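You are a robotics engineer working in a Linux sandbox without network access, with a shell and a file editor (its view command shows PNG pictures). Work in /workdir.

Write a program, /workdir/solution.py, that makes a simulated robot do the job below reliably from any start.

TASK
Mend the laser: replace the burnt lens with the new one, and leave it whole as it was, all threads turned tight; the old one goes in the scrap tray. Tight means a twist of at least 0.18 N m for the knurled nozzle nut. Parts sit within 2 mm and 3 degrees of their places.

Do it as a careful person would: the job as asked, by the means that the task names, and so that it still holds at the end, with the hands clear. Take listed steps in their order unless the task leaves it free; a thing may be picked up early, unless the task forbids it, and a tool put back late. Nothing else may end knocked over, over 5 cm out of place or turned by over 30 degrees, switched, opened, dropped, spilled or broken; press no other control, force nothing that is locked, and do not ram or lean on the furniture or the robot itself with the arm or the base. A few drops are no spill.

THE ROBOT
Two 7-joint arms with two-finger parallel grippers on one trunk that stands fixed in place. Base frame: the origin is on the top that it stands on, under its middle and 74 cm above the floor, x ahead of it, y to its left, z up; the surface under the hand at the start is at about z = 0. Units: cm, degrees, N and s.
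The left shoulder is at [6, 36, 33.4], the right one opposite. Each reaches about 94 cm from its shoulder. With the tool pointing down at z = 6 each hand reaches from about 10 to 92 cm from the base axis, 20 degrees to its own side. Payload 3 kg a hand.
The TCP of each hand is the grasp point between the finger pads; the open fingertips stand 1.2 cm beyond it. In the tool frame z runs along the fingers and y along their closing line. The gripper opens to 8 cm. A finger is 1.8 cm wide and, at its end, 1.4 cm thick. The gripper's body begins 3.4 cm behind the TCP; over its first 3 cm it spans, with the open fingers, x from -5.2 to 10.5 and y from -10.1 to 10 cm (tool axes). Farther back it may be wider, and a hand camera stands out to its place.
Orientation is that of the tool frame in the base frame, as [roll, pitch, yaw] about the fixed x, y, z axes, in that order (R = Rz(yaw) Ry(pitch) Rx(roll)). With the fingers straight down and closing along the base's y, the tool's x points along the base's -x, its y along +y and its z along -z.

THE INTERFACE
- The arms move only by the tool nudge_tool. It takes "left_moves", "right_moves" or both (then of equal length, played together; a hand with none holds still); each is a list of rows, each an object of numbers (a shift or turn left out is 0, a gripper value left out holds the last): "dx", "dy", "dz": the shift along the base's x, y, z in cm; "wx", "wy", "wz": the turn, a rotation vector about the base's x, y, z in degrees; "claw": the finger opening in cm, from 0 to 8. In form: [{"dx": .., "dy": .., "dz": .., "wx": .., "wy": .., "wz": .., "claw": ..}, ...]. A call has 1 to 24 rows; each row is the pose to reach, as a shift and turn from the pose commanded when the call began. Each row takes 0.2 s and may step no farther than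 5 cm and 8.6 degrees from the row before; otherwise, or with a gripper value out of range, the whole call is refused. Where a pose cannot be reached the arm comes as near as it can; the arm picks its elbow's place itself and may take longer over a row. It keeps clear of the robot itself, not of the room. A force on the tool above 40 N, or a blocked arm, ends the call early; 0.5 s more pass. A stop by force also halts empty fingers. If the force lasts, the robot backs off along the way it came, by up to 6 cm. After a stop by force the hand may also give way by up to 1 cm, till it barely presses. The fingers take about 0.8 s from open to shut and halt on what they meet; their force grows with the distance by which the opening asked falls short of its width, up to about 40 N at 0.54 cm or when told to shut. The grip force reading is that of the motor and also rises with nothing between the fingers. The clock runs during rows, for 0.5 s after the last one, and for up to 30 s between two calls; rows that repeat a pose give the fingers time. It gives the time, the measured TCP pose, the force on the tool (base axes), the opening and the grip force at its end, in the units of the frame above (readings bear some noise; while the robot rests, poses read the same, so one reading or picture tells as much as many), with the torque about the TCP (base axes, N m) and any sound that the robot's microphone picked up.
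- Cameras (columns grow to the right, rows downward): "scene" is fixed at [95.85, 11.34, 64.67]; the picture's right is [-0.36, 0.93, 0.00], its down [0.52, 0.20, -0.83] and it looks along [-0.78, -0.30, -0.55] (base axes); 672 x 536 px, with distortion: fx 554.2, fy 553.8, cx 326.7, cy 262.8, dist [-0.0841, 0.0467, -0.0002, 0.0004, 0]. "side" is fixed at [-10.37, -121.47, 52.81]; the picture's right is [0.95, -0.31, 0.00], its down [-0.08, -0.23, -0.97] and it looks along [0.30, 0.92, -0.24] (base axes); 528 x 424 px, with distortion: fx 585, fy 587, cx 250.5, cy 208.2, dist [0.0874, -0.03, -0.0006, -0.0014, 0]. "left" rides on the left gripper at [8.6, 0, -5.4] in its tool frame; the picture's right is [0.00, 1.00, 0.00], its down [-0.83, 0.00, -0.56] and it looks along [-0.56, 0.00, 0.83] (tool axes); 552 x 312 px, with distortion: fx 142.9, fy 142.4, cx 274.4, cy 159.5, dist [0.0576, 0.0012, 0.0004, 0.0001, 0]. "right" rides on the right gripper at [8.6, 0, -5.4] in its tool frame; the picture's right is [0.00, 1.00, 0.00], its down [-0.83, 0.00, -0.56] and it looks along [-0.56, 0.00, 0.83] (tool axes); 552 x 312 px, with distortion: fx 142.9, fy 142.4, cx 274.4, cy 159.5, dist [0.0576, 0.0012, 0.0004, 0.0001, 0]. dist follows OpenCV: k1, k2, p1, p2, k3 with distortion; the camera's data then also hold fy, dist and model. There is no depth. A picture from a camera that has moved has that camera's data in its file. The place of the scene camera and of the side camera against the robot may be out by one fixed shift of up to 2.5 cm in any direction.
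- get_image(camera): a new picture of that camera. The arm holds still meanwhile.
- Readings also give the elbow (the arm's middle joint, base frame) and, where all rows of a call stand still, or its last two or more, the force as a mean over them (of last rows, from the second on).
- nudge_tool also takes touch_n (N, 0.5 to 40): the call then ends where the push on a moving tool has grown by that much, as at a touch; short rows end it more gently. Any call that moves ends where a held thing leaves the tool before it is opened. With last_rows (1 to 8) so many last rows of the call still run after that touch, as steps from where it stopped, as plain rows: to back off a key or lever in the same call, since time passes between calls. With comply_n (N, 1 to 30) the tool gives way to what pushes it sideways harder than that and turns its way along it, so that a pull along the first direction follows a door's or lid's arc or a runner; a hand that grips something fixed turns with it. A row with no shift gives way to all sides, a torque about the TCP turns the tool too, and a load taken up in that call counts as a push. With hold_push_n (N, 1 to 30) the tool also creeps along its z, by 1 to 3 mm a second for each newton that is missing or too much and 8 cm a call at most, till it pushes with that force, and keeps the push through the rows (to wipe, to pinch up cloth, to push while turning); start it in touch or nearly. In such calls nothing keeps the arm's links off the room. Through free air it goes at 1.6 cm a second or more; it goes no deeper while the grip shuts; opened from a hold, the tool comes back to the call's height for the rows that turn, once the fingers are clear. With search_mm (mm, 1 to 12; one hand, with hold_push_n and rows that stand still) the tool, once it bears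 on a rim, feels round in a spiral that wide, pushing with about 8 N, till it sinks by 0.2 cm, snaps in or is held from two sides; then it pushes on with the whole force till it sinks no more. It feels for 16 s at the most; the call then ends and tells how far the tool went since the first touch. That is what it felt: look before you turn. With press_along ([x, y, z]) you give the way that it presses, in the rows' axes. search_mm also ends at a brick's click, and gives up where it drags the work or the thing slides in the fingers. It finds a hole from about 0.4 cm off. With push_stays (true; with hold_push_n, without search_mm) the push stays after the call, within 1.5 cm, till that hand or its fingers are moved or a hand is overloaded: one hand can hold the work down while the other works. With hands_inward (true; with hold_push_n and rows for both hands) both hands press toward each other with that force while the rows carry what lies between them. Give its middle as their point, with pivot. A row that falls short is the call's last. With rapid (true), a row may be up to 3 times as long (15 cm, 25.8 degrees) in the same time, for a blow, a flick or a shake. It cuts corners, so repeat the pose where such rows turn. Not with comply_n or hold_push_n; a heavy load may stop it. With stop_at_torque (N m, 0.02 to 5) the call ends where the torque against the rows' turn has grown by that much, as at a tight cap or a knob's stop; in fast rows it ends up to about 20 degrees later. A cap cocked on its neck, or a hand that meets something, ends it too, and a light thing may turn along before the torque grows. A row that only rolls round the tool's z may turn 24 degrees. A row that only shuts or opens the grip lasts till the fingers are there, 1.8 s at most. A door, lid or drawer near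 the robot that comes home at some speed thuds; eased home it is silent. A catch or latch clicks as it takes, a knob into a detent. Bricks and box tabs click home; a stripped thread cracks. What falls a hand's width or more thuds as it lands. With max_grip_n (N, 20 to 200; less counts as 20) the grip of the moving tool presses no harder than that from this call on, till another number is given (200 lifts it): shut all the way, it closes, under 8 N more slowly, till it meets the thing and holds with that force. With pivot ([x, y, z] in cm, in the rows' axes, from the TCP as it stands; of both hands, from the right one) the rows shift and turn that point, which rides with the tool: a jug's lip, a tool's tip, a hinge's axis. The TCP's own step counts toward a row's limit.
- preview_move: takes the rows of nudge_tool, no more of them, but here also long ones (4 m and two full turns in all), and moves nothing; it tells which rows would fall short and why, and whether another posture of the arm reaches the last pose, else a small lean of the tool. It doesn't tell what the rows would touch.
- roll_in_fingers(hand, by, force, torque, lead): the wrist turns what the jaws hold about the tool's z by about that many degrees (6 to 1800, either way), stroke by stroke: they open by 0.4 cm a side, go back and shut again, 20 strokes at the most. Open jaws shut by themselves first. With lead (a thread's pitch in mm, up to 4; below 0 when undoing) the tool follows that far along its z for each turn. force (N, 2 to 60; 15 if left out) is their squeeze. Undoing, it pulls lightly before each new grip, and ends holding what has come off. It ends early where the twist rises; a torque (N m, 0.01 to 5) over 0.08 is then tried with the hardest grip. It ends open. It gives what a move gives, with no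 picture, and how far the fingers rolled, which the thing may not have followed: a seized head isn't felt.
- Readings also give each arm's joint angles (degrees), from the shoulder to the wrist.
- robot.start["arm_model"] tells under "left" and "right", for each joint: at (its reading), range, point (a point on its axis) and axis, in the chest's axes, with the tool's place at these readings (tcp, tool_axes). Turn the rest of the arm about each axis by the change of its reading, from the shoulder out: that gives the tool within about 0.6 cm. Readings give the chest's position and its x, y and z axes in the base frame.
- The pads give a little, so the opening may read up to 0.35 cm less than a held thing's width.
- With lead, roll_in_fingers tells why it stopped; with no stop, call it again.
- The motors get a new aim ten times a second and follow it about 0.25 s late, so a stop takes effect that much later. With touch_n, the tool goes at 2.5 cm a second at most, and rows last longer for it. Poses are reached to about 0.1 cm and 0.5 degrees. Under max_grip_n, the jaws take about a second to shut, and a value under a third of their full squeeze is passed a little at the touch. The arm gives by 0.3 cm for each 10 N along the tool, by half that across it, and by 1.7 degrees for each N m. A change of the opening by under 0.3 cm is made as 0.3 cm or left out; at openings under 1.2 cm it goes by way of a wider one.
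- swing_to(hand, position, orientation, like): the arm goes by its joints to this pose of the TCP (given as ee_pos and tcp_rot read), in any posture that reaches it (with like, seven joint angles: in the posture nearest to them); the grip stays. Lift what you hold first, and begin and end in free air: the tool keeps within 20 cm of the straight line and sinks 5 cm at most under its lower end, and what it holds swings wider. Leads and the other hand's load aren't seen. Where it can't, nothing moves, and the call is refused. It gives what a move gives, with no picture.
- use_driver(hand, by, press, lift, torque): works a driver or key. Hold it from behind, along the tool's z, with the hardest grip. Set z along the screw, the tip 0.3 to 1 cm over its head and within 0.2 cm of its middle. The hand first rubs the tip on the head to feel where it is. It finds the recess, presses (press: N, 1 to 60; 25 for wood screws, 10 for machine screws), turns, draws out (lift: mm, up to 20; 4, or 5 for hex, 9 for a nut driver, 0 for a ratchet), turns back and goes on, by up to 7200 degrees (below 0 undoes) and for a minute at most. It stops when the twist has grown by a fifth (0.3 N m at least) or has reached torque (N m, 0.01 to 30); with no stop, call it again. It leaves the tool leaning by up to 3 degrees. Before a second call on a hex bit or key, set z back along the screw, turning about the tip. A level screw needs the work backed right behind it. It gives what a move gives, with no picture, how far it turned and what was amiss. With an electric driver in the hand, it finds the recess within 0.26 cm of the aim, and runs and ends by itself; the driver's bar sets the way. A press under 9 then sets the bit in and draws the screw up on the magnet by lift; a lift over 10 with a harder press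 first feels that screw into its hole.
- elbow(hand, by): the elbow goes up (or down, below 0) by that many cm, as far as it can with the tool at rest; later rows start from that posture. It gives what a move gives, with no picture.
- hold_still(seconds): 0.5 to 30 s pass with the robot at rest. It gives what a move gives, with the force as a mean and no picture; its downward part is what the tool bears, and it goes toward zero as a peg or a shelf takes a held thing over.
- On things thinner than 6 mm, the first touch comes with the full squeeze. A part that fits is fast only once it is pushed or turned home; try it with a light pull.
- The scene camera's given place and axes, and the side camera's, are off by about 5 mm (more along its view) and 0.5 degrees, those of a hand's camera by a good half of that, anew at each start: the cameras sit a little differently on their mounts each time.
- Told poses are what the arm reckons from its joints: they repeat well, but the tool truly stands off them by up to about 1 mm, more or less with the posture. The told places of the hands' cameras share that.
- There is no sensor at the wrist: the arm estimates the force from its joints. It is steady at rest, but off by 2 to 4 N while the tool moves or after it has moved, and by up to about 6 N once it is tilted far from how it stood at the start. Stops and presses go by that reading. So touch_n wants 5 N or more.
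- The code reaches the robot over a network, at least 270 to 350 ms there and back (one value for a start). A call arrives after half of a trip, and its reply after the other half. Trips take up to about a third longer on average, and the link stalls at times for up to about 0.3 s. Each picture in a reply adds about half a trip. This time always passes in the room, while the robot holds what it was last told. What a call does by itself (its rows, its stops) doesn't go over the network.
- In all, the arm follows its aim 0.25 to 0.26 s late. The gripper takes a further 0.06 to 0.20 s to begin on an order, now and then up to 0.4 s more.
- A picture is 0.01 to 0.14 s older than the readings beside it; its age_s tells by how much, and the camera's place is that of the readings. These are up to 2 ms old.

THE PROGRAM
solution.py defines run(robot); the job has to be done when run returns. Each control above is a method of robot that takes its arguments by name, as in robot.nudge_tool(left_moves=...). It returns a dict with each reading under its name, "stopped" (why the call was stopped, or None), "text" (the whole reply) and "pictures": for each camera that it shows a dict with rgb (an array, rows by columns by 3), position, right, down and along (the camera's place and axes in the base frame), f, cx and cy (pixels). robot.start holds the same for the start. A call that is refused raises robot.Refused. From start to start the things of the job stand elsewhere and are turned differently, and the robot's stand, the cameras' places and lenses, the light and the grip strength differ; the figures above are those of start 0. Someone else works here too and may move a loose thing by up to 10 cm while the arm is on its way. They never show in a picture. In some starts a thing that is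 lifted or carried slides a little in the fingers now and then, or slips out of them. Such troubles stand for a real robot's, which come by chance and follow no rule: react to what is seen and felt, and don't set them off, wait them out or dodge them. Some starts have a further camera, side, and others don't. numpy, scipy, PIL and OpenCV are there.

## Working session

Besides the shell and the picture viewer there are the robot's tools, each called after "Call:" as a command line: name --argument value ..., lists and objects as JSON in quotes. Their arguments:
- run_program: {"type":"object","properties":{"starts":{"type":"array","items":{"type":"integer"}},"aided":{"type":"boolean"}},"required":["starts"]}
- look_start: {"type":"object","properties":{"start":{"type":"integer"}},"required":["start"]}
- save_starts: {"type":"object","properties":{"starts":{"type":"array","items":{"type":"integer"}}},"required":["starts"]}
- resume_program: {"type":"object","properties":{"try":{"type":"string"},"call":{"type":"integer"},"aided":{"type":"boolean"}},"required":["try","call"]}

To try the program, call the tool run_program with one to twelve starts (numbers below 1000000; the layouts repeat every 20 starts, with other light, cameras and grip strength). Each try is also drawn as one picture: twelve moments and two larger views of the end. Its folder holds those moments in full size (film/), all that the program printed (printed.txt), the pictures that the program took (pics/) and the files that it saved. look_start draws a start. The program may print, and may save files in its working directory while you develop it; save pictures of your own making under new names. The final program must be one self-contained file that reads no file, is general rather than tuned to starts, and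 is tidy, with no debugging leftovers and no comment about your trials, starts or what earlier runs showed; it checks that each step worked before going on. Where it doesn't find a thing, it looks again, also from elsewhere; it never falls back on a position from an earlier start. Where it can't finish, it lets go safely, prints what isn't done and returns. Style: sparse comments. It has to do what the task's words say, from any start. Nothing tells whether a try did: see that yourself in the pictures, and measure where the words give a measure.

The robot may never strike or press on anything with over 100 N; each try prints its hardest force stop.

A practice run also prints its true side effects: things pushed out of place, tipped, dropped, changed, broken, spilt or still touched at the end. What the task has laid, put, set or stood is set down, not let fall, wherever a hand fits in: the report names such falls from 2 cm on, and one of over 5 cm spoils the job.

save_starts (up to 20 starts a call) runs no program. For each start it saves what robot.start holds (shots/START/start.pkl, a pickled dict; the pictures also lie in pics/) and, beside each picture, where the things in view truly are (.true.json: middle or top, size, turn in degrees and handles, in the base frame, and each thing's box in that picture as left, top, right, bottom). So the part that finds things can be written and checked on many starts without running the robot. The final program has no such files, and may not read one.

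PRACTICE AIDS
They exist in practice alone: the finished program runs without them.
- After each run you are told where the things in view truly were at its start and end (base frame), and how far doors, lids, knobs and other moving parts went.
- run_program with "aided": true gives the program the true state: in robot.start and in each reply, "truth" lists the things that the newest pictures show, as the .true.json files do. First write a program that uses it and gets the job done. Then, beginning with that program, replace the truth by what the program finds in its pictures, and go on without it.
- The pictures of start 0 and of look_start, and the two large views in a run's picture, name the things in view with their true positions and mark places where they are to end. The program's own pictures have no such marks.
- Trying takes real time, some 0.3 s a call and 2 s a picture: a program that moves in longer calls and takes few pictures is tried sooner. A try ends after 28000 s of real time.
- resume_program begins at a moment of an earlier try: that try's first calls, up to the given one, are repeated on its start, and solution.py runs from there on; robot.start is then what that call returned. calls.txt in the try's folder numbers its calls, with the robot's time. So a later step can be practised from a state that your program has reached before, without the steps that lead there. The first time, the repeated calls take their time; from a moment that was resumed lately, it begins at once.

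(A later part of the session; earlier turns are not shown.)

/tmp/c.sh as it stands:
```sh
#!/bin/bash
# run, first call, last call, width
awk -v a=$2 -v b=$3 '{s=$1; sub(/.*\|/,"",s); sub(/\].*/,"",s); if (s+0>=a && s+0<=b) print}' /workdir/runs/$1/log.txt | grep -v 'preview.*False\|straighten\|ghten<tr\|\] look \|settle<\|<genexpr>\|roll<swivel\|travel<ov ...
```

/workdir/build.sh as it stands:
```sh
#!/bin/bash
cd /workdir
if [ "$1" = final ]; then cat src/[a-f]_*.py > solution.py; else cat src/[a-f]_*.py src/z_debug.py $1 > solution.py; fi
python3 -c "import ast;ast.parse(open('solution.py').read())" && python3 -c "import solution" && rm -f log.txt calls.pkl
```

View /workdir/runs/052_start907/film.png

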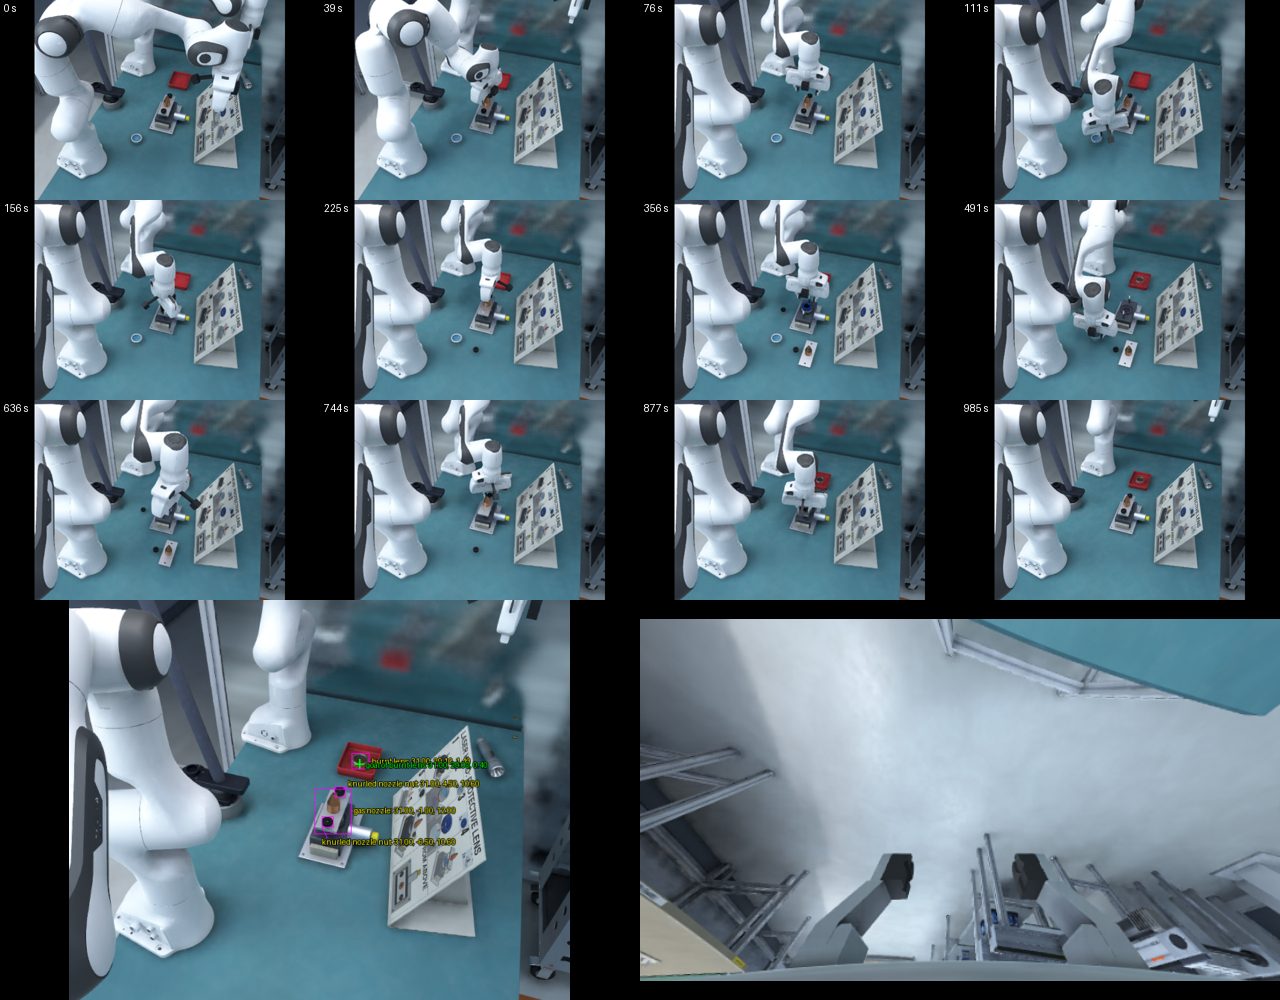

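Call:
run_program --starts '[912,913,914,915,916,917,918,919,927,928,929,930]' --aided true

```text
start 912: the program ran to its end; ended at 879 s after 400 calls; force stops 0; side effects: none; picture: runs/053_start912/film.png
truly, at the start (base frame, cm): lens middle [20.7, -4.7, 1.0], turned 71.0 degrees; pressure ring middle [31.0, -11.0, 8.1], turned -90.0 degrees; gas nozzle middle [31.0, -11.0, 12.0], turned -90.0 degrees; knurled nozzle nut middle [31.0, -5.5, 10.6], turned -90.0 degrees; knurled nozzle nut middle [31.0, -16.5, 10.6], turned -90.0 degrees; burnt lens middle [31.0, -11.0, 6.9], turned -90.0 degrees; scrap tray top [31.0, 19.0, 0.4], turned -90.0 degrees; leaflet middle [55.9, -4.2, 13.3], turned -89.0 degrees; torch middle [68.0, 33.0, 2.2], turned -70.0 degrees
truly, at the end (base frame, cm): lens middle [31.0, -10.9, 6.9], turned 11.0 degrees; pressure ring middle [31.0, -10.9, 8.1], turned -90.0 degrees; gas nozzle middle [30.9, -11.1, 12.0], turned -90.0 degrees; knurled nozzle nut middle [31.0, -5.5, 10.6], turned -8.0 degrees; knurled nozzle nut middle [31.0, -16.5, 10.6], turned 13.0 degrees; burnt lens middle [30.9, 19.0, 1.4], turned -134.0 degrees; scrap tray top [31.0, 19.0, 0.4], turned -90.0 degrees
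The lens is replaced and the head is whole and tight.

start 913: the program ran to its end; ended at 800 s after 386 calls; force stops 0; side effects: none; picture: runs/053_start913/film.png
truly, at the start (base frame, cm): lens middle [14.1, -0.5, 1.0], turned -116.0 degrees; pressure ring middle [26.0, 4.0, 8.1], turned -90.0 degrees; gas nozzle middle [26.0, 4.0, 12.0], turned -90.0 degrees; knurled nozzle nut middle [26.0, 9.5, 10.6], turned -90.0 degrees; knurled nozzle nut middle [26.0, -1.5, 10.6], turned -90.0 degrees; burnt lens middle [26.0, 4.0, 6.9], turned -90.0 degrees; scrap tray top [26.0, 34.0, 0.4], turned -90.0 degrees; leaflet middle [58.2, -5.2, 13.3], turned -101.0 degrees; scrap tray middle [26.0, 34.0, 1.4], turned -90.0 degrees; torch middle [63.0, 48.0, 2.2], turned -70.0 degrees
truly, at the end (base frame, cm): lens middle [26.0, 4.0, 6.9], turned -56.0 degrees; pressure ring middle [26.0, 4.0, 8.1], turned -90.0 degrees; gas nozzle middle [26.0, 4.0, 12.0], turned -90.0 degrees; knurled nozzle nut middle [26.0, 9.5, 10.6], turned 17.0 degrees; knurled nozzle nut middle [26.0, -1.5, 10.6], turned 48.0 degrees; burnt lens middle [25.9, 34.1, 1.4], turned -44.0 degrees; scrap tray top [26.0, 34.0, 0.4], turned -90.0 degrees
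The lens is replaced and the head is whole and tight.

start 914: the program ran to its end; ended at 881 s after 424 calls; force stops 0; side effects: none; picture: runs/053_start914/film.png
truly, at the start (base frame, cm): lens middle [27.1, -30.4, 1.0], turned 5.0 degrees; pressure ring middle [26.0, -6.0, 8.1], turned -90.0 degrees; gas nozzle middle [26.0, -6.0, 12.0], turned -90.0 degrees; knurled nozzle nut middle [26.0, -0.5, 10.6], turned -90.0 degrees; knurled nozzle nut middle [26.0, -11.5, 10.6], turned -90.0 degrees; burnt lens middle [26.0, -6.0, 6.9], turned -90.0 degrees; scrap tray top [26.0, 24.0, 0.4], turned -90.0 degrees; leaflet middle [52.9, -8.8, 13.3], turned -104.0 degrees; torch middle [63.0, 38.0, 2.2], turned -70.0 degrees
truly, at the end (base frame, cm): lens middle [26.0, -6.0, 6.9], turned 35.0 degrees; pressure ring middle [26.0, -6.0, 8.1], turned -90.0 degrees; gas nozzle middle [26.1, -6.0, 12.0], turned -90.0 degrees; knurled nozzle nut middle [26.0, -0.5, 10.6], turned 150.0 degrees; knurled nozzle nut middle [26.0, -11.5, 10.6], turned 2.0 degrees; burnt lens middle [26.0, 24.0, 1.4], turned -135.0 degrees; scrap tray top [26.0, 24.0, 0.4], turned -90.0 degrees
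The lens is replaced and the head is whole and tight.

start 915: the program ran to its end; ended at 880 s after 431 calls; force stops 0; side effects: none; picture: runs/053_start915/film.png
truly, at the start (base frame, cm): lens middle [15.8, -24.2, 1.0], turned 79.0 degrees; pressure ring middle [31.0, -6.0, 8.1], turned -90.0 degrees; gas nozzle middle [31.0, -6.0, 12.0], turned -90.0 degrees; knurled nozzle nut middle [31.0, -0.5, 10.6], turned -90.0 degrees; knurled nozzle nut middle [31.0, -11.5, 10.6], turned -90.0 degrees; burnt lens middle [31.0, -6.0, 6.9], turned -90.0 degrees; scrap tray top [31.0, 24.0, 0.4], turned -90.0 degrees; torch middle [68.0, 38.0, 2.2], turned -70.0 degrees; leaflet middle [55.0, -4.5, 13.3], turned -85.0 degrees
truly, at the end (base frame, cm): lens middle [31.0, -6.0, 6.9], turned -45.0 degrees; pressure ring middle [31.0, -5.9, 8.1], turned -80.0 degrees; gas nozzle middle [31.0, -6.0, 12.0], turned -90.0 degrees; knurled nozzle nut middle [31.0, -0.5, 10.6], turned -1.0 degrees; knurled nozzle nut middle [31.0, -11.5, 10.6], turned 141.0 degrees; burnt lens middle [31.0, 24.0, 1.4], turned -140.0 degrees; scrap tray top [31.0, 24.0, 0.4], turned -90.0 degrees
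Trying again: the nozzle nut slipped.
The lens is replaced and the head is whole and tight.

start 916: the program ran to its end; ended at 894 s after 427 calls; force stops 0; side effects: none; picture: runs/053_start916/film.png
truly, at the start (base frame, cm): lens middle [21.0, -24.6, 1.0], turned -130.0 degrees; pressure ring middle [31.0, -11.0, 8.1], turned -90.0 degrees; gas nozzle middle [31.0, -11.0, 12.0], turned -90.0 degrees; knurled nozzle nut middle [31.0, -5.5, 10.6], turned -90.0 degrees; knurled nozzle nut middle [31.0, -16.5, 10.6], turned -90.0 degrees; burnt lens middle [31.0, -11.0, 6.9], turned -90.0 degrees; scrap tray top [31.0, 19.0, 0.4], turned -90.0 degrees; leaflet middle [54.4, -11.4, 13.3], turned -79.0 degrees; scrap tray middle [31.0, 19.0, 1.4], turned -90.0 degrees
truly, at the end (base frame, cm): lens middle [31.0, -11.0, 6.9], turned -80.0 degrees; pressure ring middle [31.0, -11.0, 8.1], turned 30.0 degrees; gas nozzle middle [31.0, -11.0, 12.0], turned -89.0 degrees; knurled nozzle nut middle [31.0, -5.5, 10.6], turned 49.0 degrees; knurled nozzle nut middle [31.0, -16.5, 10.6], turned 2.0 degrees; burnt lens middle [30.9, 19.0, 1.4], turned -135.0 degrees; scrap tray top [31.0, 19.0, 0.4], turned -90.0 degrees
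The lens is replaced and the head is whole and tight.

start 917: the program ran to its end; ended at 902 s after 441 calls; force stops 0; side effects: none; picture: runs/053_start917/film.png
truly, at the start (base frame, cm): lens middle [18.3, -18.7, 1.0], turned -42.0 degrees; pressure ring middle [26.0, -1.0, 8.1], turned -90.0 degrees; gas nozzle middle [26.0, -1.0, 12.0], turned -90.0 degrees; knurled nozzle nut middle [26.0, 4.5, 10.6], turned -90.0 degrees; knurled nozzle nut middle [26.0, -6.5, 10.6], turned -90.0 degrees; burnt lens middle [26.0, -1.0, 6.9], turned -90.0 degrees; leaflet middle [48.6, -4.3, 13.3], turned -71.0 degrees; torch middle [63.0, 43.0, 2.2], turned -70.0 degrees
truly, at the end (base frame, cm): lens middle [26.0, -1.0, 6.9], turned -52.0 degrees; pressure ring middle [25.9, -1.1, 8.1], turned 30.0 degrees; gas nozzle middle [26.0, -1.0, 12.0], turned -90.0 degrees; knurled nozzle nut middle [26.0, 4.5, 10.6], turned 121.0 degrees; knurled nozzle nut middle [26.0, -6.5, 10.6], turned 96.0 degrees; burnt lens middle [26.1, 29.2, 1.4], turned -134.0 degrees; scrap tray top [26.0, 29.0, 0.4], turned -90.0 degrees
The lens is replaced and the head is whole and tight.

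start 918: the program ran to its end; ended at 834 s after 395 calls; force stops 0; side effects: none; picture: runs/053_start918/film.png
truly, at the start (base frame, cm): lens middle [22.0, -19.9, 1.0], turned 33.0 degrees; pressure ring middle [31.0, -11.0, 8.1], turned -90.0 degrees; gas nozzle middle [31.0, -11.0, 12.0], turned -90.0 degrees; knurled nozzle nut middle [31.0, -5.5, 10.6], turned -90.0 degrees; knurled nozzle nut middle [31.0, -16.5, 10.6], turned -90.0 degrees; burnt lens middle [31.0, -11.0, 6.9], turned -90.0 degrees; scrap tray top [31.0, 19.0, 0.4], turned -90.0 degrees; leaflet middle [61.2, -13.7, 13.3], turned -92.0 degrees
truly, at the end (base frame, cm): lens middle [31.0, -11.0, 6.9], turned 123.0 degrees; pressure ring middle [31.0, -11.0, 8.1], turned -90.0 degrees; gas nozzle middle [31.0, -11.0, 12.0], turned -90.0 degrees; knurled nozzle nut middle [31.0, -5.5, 10.6], turned 61.0 degrees; knurled nozzle nut middle [31.0, -16.5, 10.6], turned -20.0 degrees; burnt lens middle [31.0, 19.1, 1.4], turned -134.0 degrees; scrap tray top [31.0, 19.0, 0.4], turned -90.0 degrees
The lens is replaced and the head is whole and tight.

start 919: the program ran to its end; ended at 866 s after 418 calls; force stops 0; side effects: none; picture: runs/053_start919/film.png
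truly, at the start (base frame, cm): lens middle [38.5, -22.5, 1.0], turned 180.0 degrees; pressure ring middle [31.0, -1.0, 8.1], turned -90.0 degrees; gas nozzle middle [31.0, -1.0, 12.0], turned -90.0 degrees; knurled nozzle nut middle [31.0, 4.5, 10.6], turned -90.0 degrees; knurled nozzle nut middle [31.0, -6.5, 10.6], turned -90.0 degrees; burnt lens middle [31.0, -1.0, 6.9], turned -90.0 degrees; leaflet middle [65.0, -2.4, 13.3], turned -93.0 degrees
truly, at the end (base frame, cm): lens middle [31.0, -1.0, 6.9], turned -180.0 degrees; pressure ring middle [31.0, -0.9, 8.1], turned -80.0 degrees; gas nozzle middle [31.0, -1.0, 12.0], turned -90.0 degrees; knurled nozzle nut middle [31.0, 4.5, 10.6], turned 106.0 degrees; knurled nozzle nut middle [31.0, -6.5, 10.6], turned -85.0 degrees; burnt lens middle [31.2, 28.9, 1.4], turned -45.0 degrees; scrap tray top [31.0, 29.0, 0.4], turned -90.0 degrees
The lens is replaced and the head is whole and tight.

start 927: the program ran to its end; ended at 909 s after 418 calls; force stops 0; side effects: none; picture: runs/053_start927/film.png
truly, at the start (base frame, cm): lens middle [21.5, -19.0, 1.0], turned -141.0 degrees; gas nozzle middle [31.0, -1.0, 12.0], turned -90.0 degrees; knurled nozzle nut middle [31.0, 4.5, 10.6], turned -90.0 degrees; knurled nozzle nut middle [31.0, -6.5, 10.6], turned -90.0 degrees; burnt lens middle [31.0, -1.0, 6.9], turned -90.0 degrees; scrap tray top [31.0, 29.0, 0.4], turned -90.0 degrees; leaflet middle [56.2, -1.1, 13.3], turned -81.0 degrees; scrap tray middle [31.0, 29.0, 1.4], turned -90.0 degrees; torch middle [68.0, 43.0, 2.2], turned -70.0 degrees
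truly, at the end (base frame, cm): lens middle [31.0, -1.0, 6.9], turned -141.0 degrees; pressure ring middle [31.0, -1.0, 8.1], turned -116.0 degrees; gas nozzle middle [31.0, -1.0, 12.0], turned -90.0 degrees; knurled nozzle nut middle [31.0, 4.5, 10.6], turned 19.0 degrees; knurled nozzle nut middle [31.0, -6.5, 10.6], turned 120.0 degrees; burnt lens middle [31.3, 29.0, 1.4], turned -134.0 degrees; scrap tray top [31.0, 29.0, 0.4], turned -90.0 degrees
Trying again: the gas nozzle slipped.
Trying again: the pressure ring slipped.
The lens is replaced and the head is whole and tight.

start 928: the program ran to its end; ended at 787 s after 387 calls; force stops 0; side effects: none; picture: runs/053_start928/film.png
truly, at the start (base frame, cm): lens middle [23.0, -11.5, 1.0], turned -13.0 degrees; pressure ring middle [31.0, 4.0, 8.1], turned -90.0 degrees; gas nozzle middle [31.0, 4.0, 12.0], turned -90.0 degrees; knurled nozzle nut middle [31.0, 9.5, 10.6], turned -90.0 degrees; knurled nozzle nut middle [31.0, -1.5, 10.6], turned -90.0 degrees; burnt lens middle [31.0, 4.0, 6.9], turned -90.0 degrees; scrap tray top [31.0, 34.0, 0.4], turned -90.0 degrees; leaflet middle [53.8, 4.0, 13.3], turned -84.0 degrees; scrap tray middle [31.0, 34.0, 1.4], turned -90.0 degrees; torch middle [68.0, 48.0, 2.2], turned -70.0 degrees
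truly, at the end (base frame, cm): lens middle [31.0, 4.0, 6.9], turned -12.0 degrees; pressure ring middle [31.0, 4.1, 8.1], turned -70.0 degrees; gas nozzle middle [31.0, 4.0, 12.0], turned -90.0 degrees; knurled nozzle nut middle [31.0, 9.5, 10.6], turned -6.0 degrees; knurled nozzle nut middle [31.0, -1.5, 10.6], turned 164.0 degrees; burnt lens middle [31.0, 34.1, 1.4], turned -135.0 degrees; scrap tray top [31.0, 34.0, 0.4], turned -90.0 degrees
The lens is replaced and the head is whole and tight.

start 929: the program ran to its end; ended at 870 s after 408 calls; force stops 0; side effects: none; picture: runs/053_start929/film.png
truly, at the start (base frame, cm): lens middle [35.2, -19.2, 1.0], turned -6.0 degrees; pressure ring middle [26.0, -6.0, 8.1], turned -90.0 degrees; gas nozzle middle [26.0, -6.0, 12.0], turned -90.0 degrees; knurled nozzle nut middle [26.0, -0.5, 10.6], turned -90.0 degrees; knurled nozzle nut middle [26.0, -11.5, 10.6], turned -90.0 degrees; burnt lens middle [26.0, -6.0, 6.9], turned -90.0 degrees; scrap tray top [26.0, 24.0, 0.4], turned -90.0 degrees; leaflet middle [53.1, 4.9, 13.3], turned -86.0 degrees; torch middle [63.0, 38.0, 2.2], turned -70.0 degrees
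truly, at the end (base frame, cm): lens middle [25.9, -6.0, 6.9], turned 124.0 degrees; pressure ring middle [26.0, -6.0, 8.1], turned -90.0 degrees; gas nozzle middle [26.0, -6.0, 12.0], turned -90.0 degrees; knurled nozzle nut middle [26.0, -0.5, 10.6], turned 10.0 degrees; knurled nozzle nut middle [26.0, -11.5, 10.6], turned 88.0 degrees; burnt lens middle [26.1, 24.0, 1.4], turned -134.0 degrees; scrap tray top [26.0, 24.0, 0.4], turned -90.0 degrees
The lens is replaced and the head is whole and tight.

start 930: the program ran to its end; ended at 853 s after 392 calls; force stops 0; side effects: none; picture: runs/053_start930/film.png
truly, at the start (base frame, cm): lens middle [29.7, -19.2, 1.0], turned 51.0 degrees; pressure ring middle [31.0, -1.0, 8.1], turned -90.0 degrees; gas nozzle middle [31.0, -1.0, 12.0], turned -90.0 degrees; knurled nozzle nut middle [31.0, 4.5, 10.6], turned -90.0 degrees; knurled nozzle nut middle [31.0, -6.5, 10.6], turned -90.0 degrees; burnt lens middle [31.0, -1.0, 6.9], turned -90.0 degrees; scrap tray top [31.0, 29.0, 0.4], turned -90.0 degrees; leaflet middle [62.7, -13.4, 13.3], turned -96.0 degrees; torch middle [68.0, 43.0, 2.2], turned -70.0 degrees; scrap tray middle [31.0, 29.0, 1.4], turned -90.0 degrees
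truly, at the end (base frame, cm): lens middle [31.0, -1.0, 6.9], turned -159.0 degrees; pressure ring middle [31.0, -0.9, 8.1], turned -100.0 degrees; gas nozzle middle [31.0, -1.0, 12.0], turned -90.0 degrees; knurled nozzle nut middle [31.0, 4.5, 10.6], turned 90.0 degrees; knurled nozzle nut middle [31.0, -6.5, 10.6], turned 98.0 degrees; burnt lens middle [31.1, 29.1, 1.4], turned -135.0 degrees; scrap tray top [31.0, 29.0, 0.4], turned -90.0 degrees
The lens is replaced and the head is whole and tight.
```

```bash
cd /workdir && cat x8.py; grep -h "!!" runs/053_*/log.txt | cut -d']' -f2 | sort | uniq -c
```

```text
_nudge = Arm.nudge
DROP = {'rng': None, 'n': 0, 'last': {}}
def nudge(self, rows, **options):
    if DROP['rng'] is None: DROP['rng'] = np.random.default_rng(int(abs(self.tool[0, 3] * 1e4 + self.tool[1, 3] * 1e6)) + 1)
    rng = DROP['rng']; w = where()
    if self.part and self.holding() and 'travel' in w and len(rows) > 3 and DROP['n'] < 5 and DROP['last'].get(id(self.part), 0) < 2:
        if rng.random() < (0.13 if self.part.kind is not NUT else 0.2):
            k = int(rng.integers(0, len(rows) - 2)); DROP['n'] += 1; DROP['last'][id(self.part)] = DROP['last'].get(id(self.part), 0) + 1
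            rows = rows[:k] + [{**r, 'claw': self.opening + 1.0} for r in rows[k:k + 3]]
            log('!! INJECT', self.part.name); _print('(dropped by the harness)')
            part, self.part = self.part, None; _nudge(self, rows, **options); self.part = part
            rows, options = [{'claw': 0}], {}
    _nudge(self, rows, **options)
Arm.nudge = nudge
     12  !! The lens is replaced and the head is whole and tight.
      1  !! Trying again: the gas nozzle slipped.
      1  !! Trying again: the nozzle nut slipped.
      1  !! Trying again: the pressure ring slipped.
```

```bash
cd /workdir && ./build.sh x8.py
```

```text
(no output)
```

Call:
run_program --starts '[941,943,944,946,948,951,953,956,957,959]' --aided true

```text
start 941: the program ran to its end; ended at 1404 s after 664 calls; force stops 0; side effects: none; picture: runs/054_start941/film.png
truly, at the start (base frame, cm): lens middle [24.2, -30.3, 1.0], turned 108.0 degrees; pressure ring middle [26.0, -6.0, 8.1], turned -90.0 degrees; gas nozzle middle [26.0, -6.0, 12.0], turned -90.0 degrees; knurled nozzle nut middle [26.0, -0.5, 10.6], turned -90.0 degrees; knurled nozzle nut middle [26.0, -11.5, 10.6], turned -90.0 degrees; burnt lens middle [26.0, -6.0, 6.9], turned -90.0 degrees; scrap tray top [26.0, 24.0, 0.4], turned -90.0 degrees; leaflet middle [56.1, -13.8, 13.3], turned -74.0 degrees
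truly, at the end (base frame, cm): lens middle [26.0, -6.0, 6.9], turned 27.0 degrees; pressure ring middle [26.0, -6.0, 8.1], turned -152.0 degrees; gas nozzle middle [26.1, -6.0, 12.0], turned -90.0 degrees; knurled nozzle nut middle [26.0, -0.5, 10.6], turned 101.0 degrees; knurled nozzle nut middle [26.0, -11.5, 10.6], turned -152.0 degrees; burnt lens middle [26.1, 24.0, 1.4], turned -45.0 degrees; scrap tray top [26.0, 24.0, 0.4], turned -90.0 degrees
Trying again: the pressure ring slipped.
Trying again: the pressure ring slipped.
(dropped by the harness)
Trying again: the pressure ring slipped.
Trying again: the nozzle nut slipped.
The lens is replaced and the head is whole and tight.

start 943: the program ran to its end; ended at 1030 s after 498 calls; force stops 0; side effects: none; picture: runs/054_start943/film.png
truly, at the start (base frame, cm): lens middle [14.4, -8.7, 1.0], turned 91.0 degrees; pressure ring middle [26.0, -6.0, 8.1], turned -90.0 degrees; gas nozzle middle [26.0, -6.0, 12.0], turned -90.0 degrees; knurled nozzle nut middle [26.0, -0.5, 10.6], turned -90.0 degrees; knurled nozzle nut middle [26.0, -11.5, 10.6], turned -90.0 degrees; burnt lens middle [26.0, -6.0, 6.9], turned -90.0 degrees; scrap tray top [26.0, 24.0, 0.4], turned -90.0 degrees; leaflet middle [55.4, -10.3, 13.3], turned -106.0 degrees; torch middle [63.0, 38.0, 2.2], turned -70.0 degrees
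truly, at the end (base frame, cm): lens middle [26.0, -5.9, 6.9], turned 1.0 degrees; pressure ring middle [26.0, -6.0, 8.1], turned -111.0 degrees; gas nozzle middle [26.0, -6.0, 12.0], turned -90.0 degrees; knurled nozzle nut middle [26.0, -0.5, 10.6], turned 157.0 degrees; knurled nozzle nut middle [26.0, -11.5, 10.6], turned -25.0 degrees; burnt lens middle [25.9, 24.1, 1.4], turned -179.0 degrees; scrap tray top [26.0, 24.0, 0.4], turned -90.0 degrees
(dropped by the harness)
Trying again: the pressure ring slipped.
(dropped by the harness)
Trying again: the burnt lens slipped.
(dropped by the harness)
Trying again: the burnt lens slipped.
(dropped by the harness)
Trying again: the new lens slipped.
The lens is replaced and the head is whole and tight.

start 944: the program ran to its end; ended at 1071 s after 542 calls; force stops 0; side effects: none; picture: runs/054_start944/film.png
truly, at the start (base frame, cm): lens middle [4.7, -20.3, 1.0], turned 161.0 degrees; pressure ring middle [21.0, -11.0, 8.1], turned -90.0 degrees; gas nozzle middle [21.0, -11.0, 12.0], turned -90.0 degrees; knurled nozzle nut middle [21.0, -5.5, 10.6], turned -90.0 degrees; knurled nozzle nut middle [21.0, -16.5, 10.6], turned -90.0 degrees; burnt lens middle [21.0, -11.0, 6.9], turned -90.0 degrees; scrap tray top [21.0, 19.0, 0.4], turned -90.0 degrees; leaflet middle [52.7, 0.3, 13.3], turned -102.0 degrees
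truly, at the end (base frame, cm): lens middle [21.0, -10.9, 6.9], turned 161.0 degrees; pressure ring middle [21.0, -10.9, 8.1], turned -70.0 degrees; gas nozzle middle [21.0, -11.1, 12.0], turned -90.0 degrees; knurled nozzle nut middle [21.0, -5.5, 10.6], turned 106.0 degrees; knurled nozzle nut middle [21.0, -16.5, 10.6], turned -152.0 degrees; burnt lens middle [21.0, 19.1, 1.4], turned -9.0 degrees; scrap tray top [21.0, 19.0, 0.4], turned -90.0 degrees
(dropped by the harness)
Trying again: the nozzle nut slipped.
(dropped by the harness)
Trying again: the pressure ring slipped.
(dropped by the harness)
Trying again: the nozzle nut slipped.
(dropped by the harness)
Trying again: the nozzle nut slipped.
The lens is replaced and the head is whole and tight.

start 946: the program ran to its end; ended at 2226 s after 1012 calls; force stops 4, the hardest at 71 N; side effects: wh nut1 on the floor; picture: runs/054_start946/film.png
truly, at the start (base frame, cm): lens middle [14.9, -9.1, 1.0], turned 19.0 degrees; pressure ring middle [31.0, -11.0, 8.1], turned -90.0 degrees; gas nozzle middle [31.0, -11.0, 12.0], turned -90.0 degrees; knurled nozzle nut middle [31.0, -5.5, 10.6], turned -90.0 degrees; knurled nozzle nut middle [31.0, -16.5, 10.6], turned -90.0 degrees; burnt lens middle [31.0, -11.0, 6.9], turned -90.0 degrees; scrap tray top [31.0, 19.0, 0.4], turned -90.0 degrees; leaflet middle [57.0, -10.6, 13.3], turned -97.0 degrees
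truly, at the end (base frame, cm): lens middle [14.9, -9.1, 1.0], turned 19.0 degrees; pressure ring middle [31.0, -11.0, 8.1], turned -90.0 degrees; gas nozzle middle [31.0, -11.1, 12.0], turned -90.0 degrees; knurled nozzle nut middle [31.0, -5.5, 10.6], turned -89.0 degrees; knurled nozzle nut middle [-68.7, -262.1, -72.7], turned 63.0 degrees; burnt lens middle [31.0, -11.0, 6.9], turned -90.0 degrees; scrap tray top [31.0, 19.0, 0.4], turned -90.0 degrees
(dropped by the harness)
Trying again: the nozzle nut slipped.
Trying again: the left hand met something.
Trying again: the fingers missed the nozzle nut.
Trying again: the right hand met something.
Trying again: there is no clear way to the nozzle nut.
Trying again: there is no clear way to the nozzle nut.
Trying again: the fingers missed the nozzle nut.
Trying again: there is no clear way to the nozzle nut.
Trying again: there is no clear way to the nozzle nut.
Trying again: the fingers missed the nozzle nut.
Trying again: the right hand met something.
Trying again: the right hand met something.
Stopped: there is no clear way to the nozzle nut. Not done: take off the nozzle nut; take off the nozzle nut; take off the gas nozzle; take off the pressure ring; put the burnt lens in the scrap tray; fit the new lens; fit the pressure ring; fit the gas nozzle; fit the nozzle nut; fit the nozzle nut; check the nuts

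start 948: the program ran to its end; ended at 888 s after 424 calls; force stops 0; side effects: none; picture: runs/054_start948/film.png
truly, at the start (base frame, cm): lens middle [23.0, -11.5, 1.0], turned -13.0 degrees; pressure ring middle [31.0, 4.0, 8.1], turned -90.0 degrees; gas nozzle middle [31.0, 4.0, 12.0], turned -90.0 degrees; knurled nozzle nut middle [31.0, 9.5, 10.6], turned -90.0 degrees; knurled nozzle nut middle [31.0, -1.5, 10.6], turned -90.0 degrees; burnt lens middle [31.0, 4.0, 6.9], turned -90.0 degrees; scrap tray top [31.0, 34.0, 0.4], turned -90.0 degrees; leaflet middle [53.8, 4.0, 13.3], turned -84.0 degrees; torch middle [68.0, 48.0, 2.2], turned -70.0 degrees
truly, at the end (base frame, cm): lens middle [31.0, 4.1, 6.9], turned -13.0 degrees; pressure ring middle [31.1, 4.1, 8.1], turned -121.0 degrees; gas nozzle middle [31.0, 4.1, 12.0], turned -90.0 degrees; knurled nozzle nut middle [31.0, 9.5, 10.6], turned -7.0 degrees; knurled nozzle nut middle [31.0, -1.5, 10.6], turned 25.0 degrees; burnt lens middle [31.1, 34.2, 1.4], turned -134.0 degrees; scrap tray top [31.0, 34.0, 0.4], turned -90.0 degrees
(dropped by the harness)
Trying again: the pressure ring slipped.
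The lens is replaced and the head is whole and tight.

start 951: the program ran to its end; ended at 1747 s after 762 calls; force stops 0; side effects: none; picture: runs/054_start951/film.png
truly, at the start (base frame, cm): lens middle [22.3, -29.3, 1.0], turned -81.0 degrees; pressure ring middle [31.0, -6.0, 8.1], turned -90.0 degrees; gas nozzle middle [31.0, -6.0, 12.0], turned -90.0 degrees; knurled nozzle nut middle [31.0, -0.5, 10.6], turned -90.0 degrees; knurled nozzle nut middle [31.0, -11.5, 10.6], turned -90.0 degrees; burnt lens middle [31.0, -6.0, 6.9], turned -90.0 degrees; scrap tray top [31.0, 24.0, 0.4], turned -90.0 degrees; leaflet middle [61.6, -6.1, 13.3], turned -73.0 degrees; torch middle [68.0, 38.0, 2.2], turned -70.0 degrees
truly, at the end (base frame, cm): lens middle [22.3, -29.3, 1.0], turned -81.0 degrees; pressure ring middle [34.4, 11.9, 2.2], turned -81.0 degrees; gas nozzle middle [18.0, 2.0, 3.0], turned -70.0 degrees; knurled nozzle nut middle [48.2, 35.0, 0.8], turned 26.0 degrees; knurled nozzle nut middle [37.9, -24.1, 0.8], turned -30.0 degrees; burnt lens middle [34.4, 11.9, 1.0], turned -81.0 degrees; scrap tray top [31.1, 26.9, 0.4], turned -79.0 degrees
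(dropped by the harness)
Trying again: the nozzle nut slipped.
(dropped by the harness)
Trying again: the nozzle nut slipped.
(dropped by the harness)
Trying again: the pressure ring slipped.
Stopped: the pressure ring is nowhere to be seen. Not done: take off the pressure ring; put the burnt lens in the scrap tray; fit the new lens; fit the pressure ring; fit the gas nozzle; fit the nozzle nut; fit the nozzle nut; check the nuts

start 953: the program ran to its end; ended at 878 s after 414 calls; force stops 0; side effects: none; picture: runs/054_start953/film.png
truly, at the start (base frame, cm): lens middle [14.1, -0.5, 1.0], turned -116.0 degrees; pressure ring middle [26.0, 4.0, 8.1], turned -90.0 degrees; gas nozzle middle [26.0, 4.0, 12.0], turned -90.0 degrees; knurled nozzle nut middle [26.0, 9.5, 10.6], turned -90.0 degrees; knurled nozzle nut middle [26.0, -1.5, 10.6], turned -90.0 degrees; burnt lens middle [26.0, 4.0, 6.9], turned -90.0 degrees; scrap tray top [26.0, 34.0, 0.4], turned -90.0 degrees; leaflet middle [58.2, -5.2, 13.3], turned -101.0 degrees
truly, at the end (base frame, cm): lens middle [26.0, 4.0, 6.9], turned -56.0 degrees; pressure ring middle [26.1, 4.0, 8.1], turned -90.0 degrees; gas nozzle middle [26.0, 4.1, 12.0], turned -90.0 degrees; knurled nozzle nut middle [26.0, 9.5, 10.6], turned 11.0 degrees; knurled nozzle nut middle [26.0, -1.5, 10.6], turned 70.0 degrees; burnt lens middle [26.2, 34.1, 1.4], turned -44.0 degrees; scrap tray top [26.0, 34.0, 0.4], turned -90.0 degrees
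(dropped by the harness)
Trying again: the nozzle nut slipped.
(dropped by the harness)
Trying again: the gas nozzle slipped.
The lens is replaced and the head is whole and tight.

start 956: the program ran to its end; ended at 1483 s after 713 calls; force stops 0; side effects: none; picture: runs/054_start956/film.png
truly, at the start (base frame, cm): lens middle [21.0, -24.6, 1.0], turned -130.0 degrees; pressure ring middle [31.0, -11.0, 8.1], turned -90.0 degrees; gas nozzle middle [31.0, -11.0, 12.0], turned -90.0 degrees; knurled nozzle nut middle [31.0, -5.5, 10.6], turned -90.0 degrees; knurled nozzle nut middle [31.0, -16.5, 10.6], turned -90.0 degrees; burnt lens middle [31.0, -11.0, 6.9], turned -90.0 degrees; scrap tray top [31.0, 19.0, 0.4], turned -90.0 degrees; leaflet middle [54.4, -11.4, 13.3], turned -79.0 degrees; torch middle [68.0, 33.0, 2.2], turned -70.0 degrees; scrap tray middle [31.0, 19.0, 1.4], turned -90.0 degrees
truly, at the end (base frame, cm): lens middle [31.0, -10.9, 6.9], turned -70.0 degrees; pressure ring middle [31.1, -10.9, 8.1], turned -79.0 degrees; gas nozzle middle [31.0, -11.0, 12.0], turned -90.0 degrees; knurled nozzle nut middle [31.0, -5.5, 10.6], turned -10.0 degrees; knurled nozzle nut middle [31.0, -16.5, 10.6], turned -24.0 degrees; burnt lens middle [31.0, 19.0, 1.4], turned -134.0 degrees; scrap tray top [31.0, 19.0, 0.4], turned -90.0 degrees
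(dropped by the harness)
Trying again: the nozzle nut slipped.
(dropped by the harness)
Trying again: the gas nozzle slipped.
(dropped by the harness)
Trying again: the gas nozzle slipped.
(dropped by the harness)
Trying again: the new lens slipped.
(dropped by the harness)
Trying again: the nozzle nut slipped.
The lens is replaced and the head is whole and tight.

start 957: the program ran to its end; ended at 1172 s after 569 calls; force stops 0; side effects: none; picture: runs/054_start957/film.png
truly, at the start (base frame, cm): lens middle [18.3, -18.7, 1.0], turned -42.0 degrees; pressure ring middle [26.0, -1.0, 8.1], turned -90.0 degrees; gas nozzle middle [26.0, -1.0, 12.0], turned -90.0 degrees; knurled nozzle nut middle [26.0, 4.5, 10.6], turned -90.0 degrees; knurled nozzle nut middle [26.0, -6.5, 10.6], turned -90.0 degrees; burnt lens middle [26.0, -1.0, 6.9], turned -90.0 degrees; scrap tray top [26.0, 29.0, 0.4], turned -90.0 degrees; leaflet middle [48.6, -4.3, 13.3], turned -71.0 degrees
truly, at the end (base frame, cm): lens middle [26.1, -1.0, 6.9], turned -53.0 degrees; pressure ring middle [26.1, -1.0, 8.1], turned -90.0 degrees; gas nozzle middle [26.0, -1.1, 12.0], turned -90.0 degrees; knurled nozzle nut middle [26.0, 4.5, 10.6], turned 170.0 degrees; knurled nozzle nut middle [26.0, -6.5, 10.6], turned -17.0 degrees; burnt lens middle [26.3, 29.2, 1.4], turned -134.0 degrees; scrap tray top [26.0, 29.0, 0.4], turned -90.0 degrees
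(dropped by the harness)
Trying again: the nozzle nut slipped.
(dropped by the harness)
Trying again: the nozzle nut slipped.
Trying again: the nozzle nut slipped.
(dropped by the harness)
Trying again: the nozzle nut slipped.
The lens is replaced and the head is whole and tight.

start 959: the program ran to its end; ended at 1404 s after 594 calls; force stops 1, the hardest at 40 N; side effects: none; picture: runs/054_start959/film.png
truly, at the start (base frame, cm): lens middle [38.5, -22.5, 1.0], turned 180.0 degrees; pressure ring middle [31.0, -1.0, 8.1], turned -90.0 degrees; gas nozzle middle [31.0, -1.0, 12.0], turned -90.0 degrees; knurled nozzle nut middle [31.0, 4.5, 10.6], turned -90.0 degrees; knurled nozzle nut middle [31.0, -6.5, 10.6], turned -90.0 degrees; burnt lens middle [31.0, -1.0, 6.9], turned -90.0 degrees; scrap tray top [31.0, 29.0, 0.4], turned -90.0 degrees; leaflet middle [65.0, -2.4, 13.3], turned -93.0 degrees
truly, at the end (base frame, cm): 
(dropped by the harness)
Trying again: the nozzle nut slipped.
(dropped by the harness)
Trying again: the new lens slipped.
(dropped by the harness)
Trying again: the new lens slipped.
Trying again: the pressure ring does not go into its place.
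Trying again: the pressure ring does not go into its place.
Trying again: the pressure ring does not go into its place.
Trying again: the pressure ring does not go into its place.
(dropped by the harness)
Trying again: the pressure ring slipped.
Stopped: the pressure ring does not go into its place. Not done: fit the pressure ring; fit the gas nozzle; fit the nozzle nut; fit the nozzle nut; check the nuts
```

```bash
cd /workdir && grep -n "INJECT\|!!\|-> examine new\|is_seated new\|measure_grip new\|-> follow new" runs/054_start959/log.txt | sed -e 's/np.float64//g' -e 's/array//g' | cut -c1-210 | tail -22; grep -n "lower<install\|feel_in" runs/054_start959/log.txt | cut -c1-110 | head -8
```

```text
67:[113|58] -> examine new lens [(([ 38.47, -22.66,  -0.  ]), (0.87))] [([38.5, -22.5, 1.0], 180.0, 0)]
133:[292|118] !! INJECT nozzle nut
136:[299|120] !! Trying again: the nozzle nut slipped.
279:[541|240] -> follow new lens True [ 38.45 -22.68  -0.  ] [([38.5, -22.5, 1.0], 180.0, 0)]
285:[551|245] !! INJECT new lens
288:[557|247] !! Trying again: the new lens slipped.
310:[588|265] -> examine new lens [(([ 34.64, -26.32,  -0.11]), (0.72))] [ 38.41 -22.7    0.  ] [([34.6, -26.3, 1.0], 90.0, 180)]
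318:[599|270] -> follow new lens True [ 34.64 -26.2   -0.  ] [([34.6, -26.3, 1.0], 90.0, 180)]
324:[610|275] !! INJECT new lens
327:[615|277] !! Trying again: the new lens slipped.
350:[648|296] -> examine new lens [(([ 34.28, -25.34,  -0.1 ]), (0.71))] [ 34.68 -26.19   0.  ] [([34.3, -25.3, 1.0], 90.0, 180)]
358:[659|301] -> follow new lens True [ 34.29 -25.26  -0.  ] [([34.3, -25.3, 1.0], 90.0, 180)]
373:[677|310] -> measure_grip new lens None held [-0.    0.03  1.94] tilt 0.2 [([31.0, -1.1, 9.4], 90.0, 179)]
380:[685|315] -> is_seated new lens True [30.99 -1.11  6.  ] [([30.9, -1.1, 7.0], 90.0, 180)]
443:[800|356] !! Trying again: the pressure ring does not go into its place.
521:[935|409] !! Trying again: the pressure ring does not go into its place.
590:[1058|453] !! Trying again: the pressure ring does not go into its place.
660:[1182|498] !! Trying again: the pressure ring does not go into its place.
684:[1213|515] !! INJECT pressure ring
687:[1218|517] !! Trying again: the pressure ring slipped.
773:[1375|576] !! Stopped: the pressure ring does not go into its place. Not done: fit the pressure ring; fit the gas nozzle; fit the nozzle nut; fit the nozzle nut; check the nuts
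375:[682|312]    l lower<install<refit [30.94 -1.15  7.96] yaw -89.8 tilt 0.2 F [-1.1, 0.5, 1.4] Tz -0.03 w 5.
406:[715|332]    l lower<install<refit [31.05 -1.04  9.89] yaw -89.7 tilt 0.2 F [-2.1, 0.5, -0.4] Tz -0.1 w 5.
407:[717|333]    l lower<install<refit [31.01 -1.04  9.89] yaw -89.7 tilt 0.2 F [-1.4, -0.2, -0.8] Tz -0.01 w 
408:[734|334]    l feel_in<install<refit [31.22 -0.91  9.82] yaw -91.1 tilt 0.2 F [-2.9, 0.7, 7.5] Tz 0.03 w 4
409:[736|335]    l lower<install<refit [31.19 -1.    9.82] yaw -90.1 tilt 0.1 F [-2.8, -2.3, 0.6] Tz 0.0 w 4.9
410:[738|336]    l lower<install<refit [31.17 -0.95  9.81] yaw -90.4 tilt 0.1 F [-1.7, -1.6, 1.1] Tz 0.01 w 4.
423:[747|343]    l lower<install<refit [30.96 -1.13  9.83] yaw -90.1 tilt 0.4 F [0.6, 0.6, -0.3] Tz 0.08 w 4.9
424:[749|344]    l lower<install<refit [31.   -1.04  9.83] yaw -89.6 tilt 0.2 F [-0.3, 0.7, 0.1] Tz -0.04 w 4.
```

```bash
cd /workdir && grep -n "INJECT\|!!\|examine pres\|== take" runs/054_start951/log.txt | sed -e 's/np.float64//g' -e 's/array//g' | cut -c1-170 | tail -16
```

```text
647:[1252|543] -> examine pressure ring [] [35.26 11.39  0.  ] [([34.4, 11.9, 2.2], -81.0, 0)]
656:[1268|551] -> examine pressure ring [] [35.26 11.39  0.  ] [([34.4, 11.9, 2.2], -81.0, 0)]
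689:[1330|583] -> examine pressure ring [] [35.26 11.39  0.  ] [([34.4, 11.9, 2.2], -81.0, 0)]
703:[1350|594] -> examine pressure ring [] [35.26 11.39  0.  ] [([34.4, 11.9, 2.2], -81.0, 0)]
727:[1403|615] -> examine pressure ring [] [35.26 11.39  0.  ] [([34.4, 11.9, 2.2], -81.0, 0)]
740:[1430|625] -> examine pressure ring [] [35.26 11.39  0.  ] [([34.4, 11.9, 2.2], -81.0, 0)]
752:[1457|634] -> examine pressure ring [] [35.26 11.39  0.  ] [([34.4, 11.9, 2.2], -81.0, 0)]
762:[1482|643] -> examine pressure ring [] [35.26 11.39  0.  ] [([34.4, 11.9, 2.2], -81.0, 0)]
782:[1516|660] -> examine pressure ring [] [35.26 11.39  0.  ] [([34.4, 11.9, 2.2], -81.0, 0)]
794:[1542|669] -> examine pressure ring [] [35.26 11.39  0.  ] [([34.4, 11.9, 2.2], -81.0, 0)]
820:[1595|692] -> examine pressure ring [] [35.26 11.39  0.  ] [([34.4, 11.9, 2.2], -81.0, 0)]
832:[1621|701] -> examine pressure ring [] [35.26 11.39  0.  ] [([34.4, 11.9, 2.2], -81.0, 0)]
850:[1661|718] -> examine pressure ring [] [35.26 11.39  0.  ] [([34.4, 11.9, 2.2], -81.0, 0)]
860:[1679|727] -> examine pressure ring [] [35.26 11.39  0.  ] [([34.4, 11.9, 2.2], -81.0, 0)]
889:[1734|755] -> examine pressure ring [] [35.26 11.39  0.  ] [([34.4, 11.9, 2.2], -81.0, 0)]
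890:[1734|755] !! Stopped: the pressure ring is nowhere to be seen. Not done: take off the pressure ring; put the burnt lens in the scrap tray; fit the new lens; fit the 
```

```bash
cd /workdir && n=$(grep -n "INJECT pressure" runs/054_start951/log.txt | cut -d'|' -f2 | cut -d']' -f1); /tmp/c.sh 054_start951 $((n-12)) $((n+26)) 190 | sed -e 's/np.float64//g' -e 's/array//g'; grep "\] look" runs/054_start951/log.txt | awk -F'|' -v n=$n '{split($2,a,"]"); if (a[1]>n-12 && a[1]<n+26) print}' | cut -c1-60; grep "\] look" runs/054_start959/log.txt | awk -F'|' '{split($2,a,"]"); if (a[1]>50 && a[1]<60 || a[1]>255 && a[1]<316) print}' | cut -c1-60
```

```text
[396] r move<travel<pick_up [ 49.65 -60.7 32.13] yaw -13.8 tilt 8.5 F [-0.7, -1.0, 0.2] w 6.69 
[397] r move<travel<pick_up [ 56.56 -22.34 26.16] yaw 46.8 tilt 16.7 F [-1.6, -1.7, -0.7] w 6.69 
[399] r move<travel<pick_up [33.68 11.21 20.23] yaw 106.9 tilt 25.1 F [-1.1, 1.0, 0.8] w 6.69 
[401] r move<travel<pick_up [33.6 11.19 6.37] yaw 107.1 tilt 24.9 F [-0.8, -0.1, 1.3] w 6.69 
[402] r move<descend_onto<pick_up [33.9 10.32 3.27] yaw 107.1 tilt 24.9 F [-0.7, 0.8, 0.5] w 6.69 
[403] r move<descend_onto<pick_up [33.9 10.17 2.85] yaw 106.6 tilt 24.9 F [0.3, -0.5, 0.8] w 6.69 
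[406] r close<grip<pick_up [33.91 10.19 2.85] yaw 106.7 tilt 25.3 F [0.1, -1.2, 0.9] w 5.01 
[407] r move<pick_up<take [33.94 10.17 5.83] yaw 106.7 tilt 25.2 F [0.7, -0.5, -0.2] w 5.01 
[408] -> plan_spot pressure ring True cpu 0.4
[408] !! INJECT pressure ring
[409] r move<travel<park [35.21 11.42 5.39] yaw 120.1 tilt 10.6 F [-2.1, 0.7, 1.9] w 5.99 
[410] r move<travel<park [35.26 11.39 5.39] yaw 120.0 tilt 10.5 F [-2.0, 0.5, 1.8] w 0.0 
[410] !! Trying again: the pressure ring slipped.
[410] == recover pressure ring
[411] r open<recover<persist [35.26 11.39 5.38] yaw 120.0 tilt 10.5 F [-1.9, 0.3, 1.6] w 5.85 
[412] r recover<persist<run [34.93 11.89 9.29] yaw 120.0 tilt 10.5 F [-0.4, -0.7, 0.7] w 5.85 
[412] == hunt pressure ring
[419] r move<travel<close_views [34.84 11.73 19.65] yaw 88.7 tilt 0.4 F [1.1, 0.5, 1.7] w 5.85 
[420] r move<travel<close_views [34.37 11.98 8.1 ] yaw -15.5 tilt 0.1 F [0.5, 1.4, 1.6] w 5.85 
[426] lying [34.5 12. 1.15] -> [34.04 11.7 2.05] tilt 45 support 0.37
[426] lying [31. 10. 1.15] -> [33.58 11.47 0.85] tilt 0 support 0.26
[426] -> examine pressure ring [] [35.26 11.39 0. ] [([34.4, 11.9, 2.2], -81.0, 0)]
[428] r move<travel<close_views [34.35 11.94 9.02] yaw -135.6 tilt 0.1 F [0.1, -1.2, -0.4] w 5.85 
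[430] r move<travel<close_views [32.54 11.22 9.33] yaw 105.7 tilt 0.2 F [-0.3, -0.1, 0.1] w 5.85 
[431] r move<travel<close_views [30.62 10.49 9.68] yaw -13.1 tilt 0.3 F [0.5, -0.6, 0.7] w 5.85 
[945|415] look 77 look<overviews<seek lag [ 0.   -0.    0.01
[948|417] look 78 look<overviews<seek lag [-0.01  0.07 -0.  
[958|421] look 79 look<close_views<examine lag [-0.01 -0.   
[960|423] look 80 look<close_views<examine lag [0.04 0.03 0.
[965|426] look 81 look<close_views<examine lag [-0.03  0.07 
[988|433] look 82 look<close_views<examine lag [ 0.02 -0.02 
[106|53] look 11 look<close_views<examine lag [-0.03 -0.03  
[109|55] look 12 look<close_views<examine lag [ 0.04 -0.01 -
[113|58] look 13 look<close_views<examine lag [-0.03 -0.02 -
[581|260] look 30 look<close_views<examine lag [ 0.03  0.01 
[583|262] look 31 look<close_views<examine lag [-0.03 -0.02 
[588|265] look 32 look<close_views<examine lag [-0.01  0.01 
[599|270] look 33 look<follow<pick_up lag [-0.01  0.02 -0.04
[624|283] look 34 look<overviews<seek lag [0.01 0.01 0.  ]
[629|286] look 35 look<overviews<seek lag [ 0.01 -0.04 -0.02
[641|291] look 36 look<close_views<examine lag [ 0.01  0.03 
[643|293] look 37 look<close_views<examine lag [ 0.03  0.   
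[648|296] look 38 look<close_views<examine lag [-0.    0.02 
[659|301] look 39 look<follow<pick_up lag [ 0.03 -0.02 -0.01
[677|310] look 40 measure_grip<install<refit lag [-0.01 -0.0
[685|315] look 41 look<install<refit lag [ 0.   -0.02 -0.03]
```

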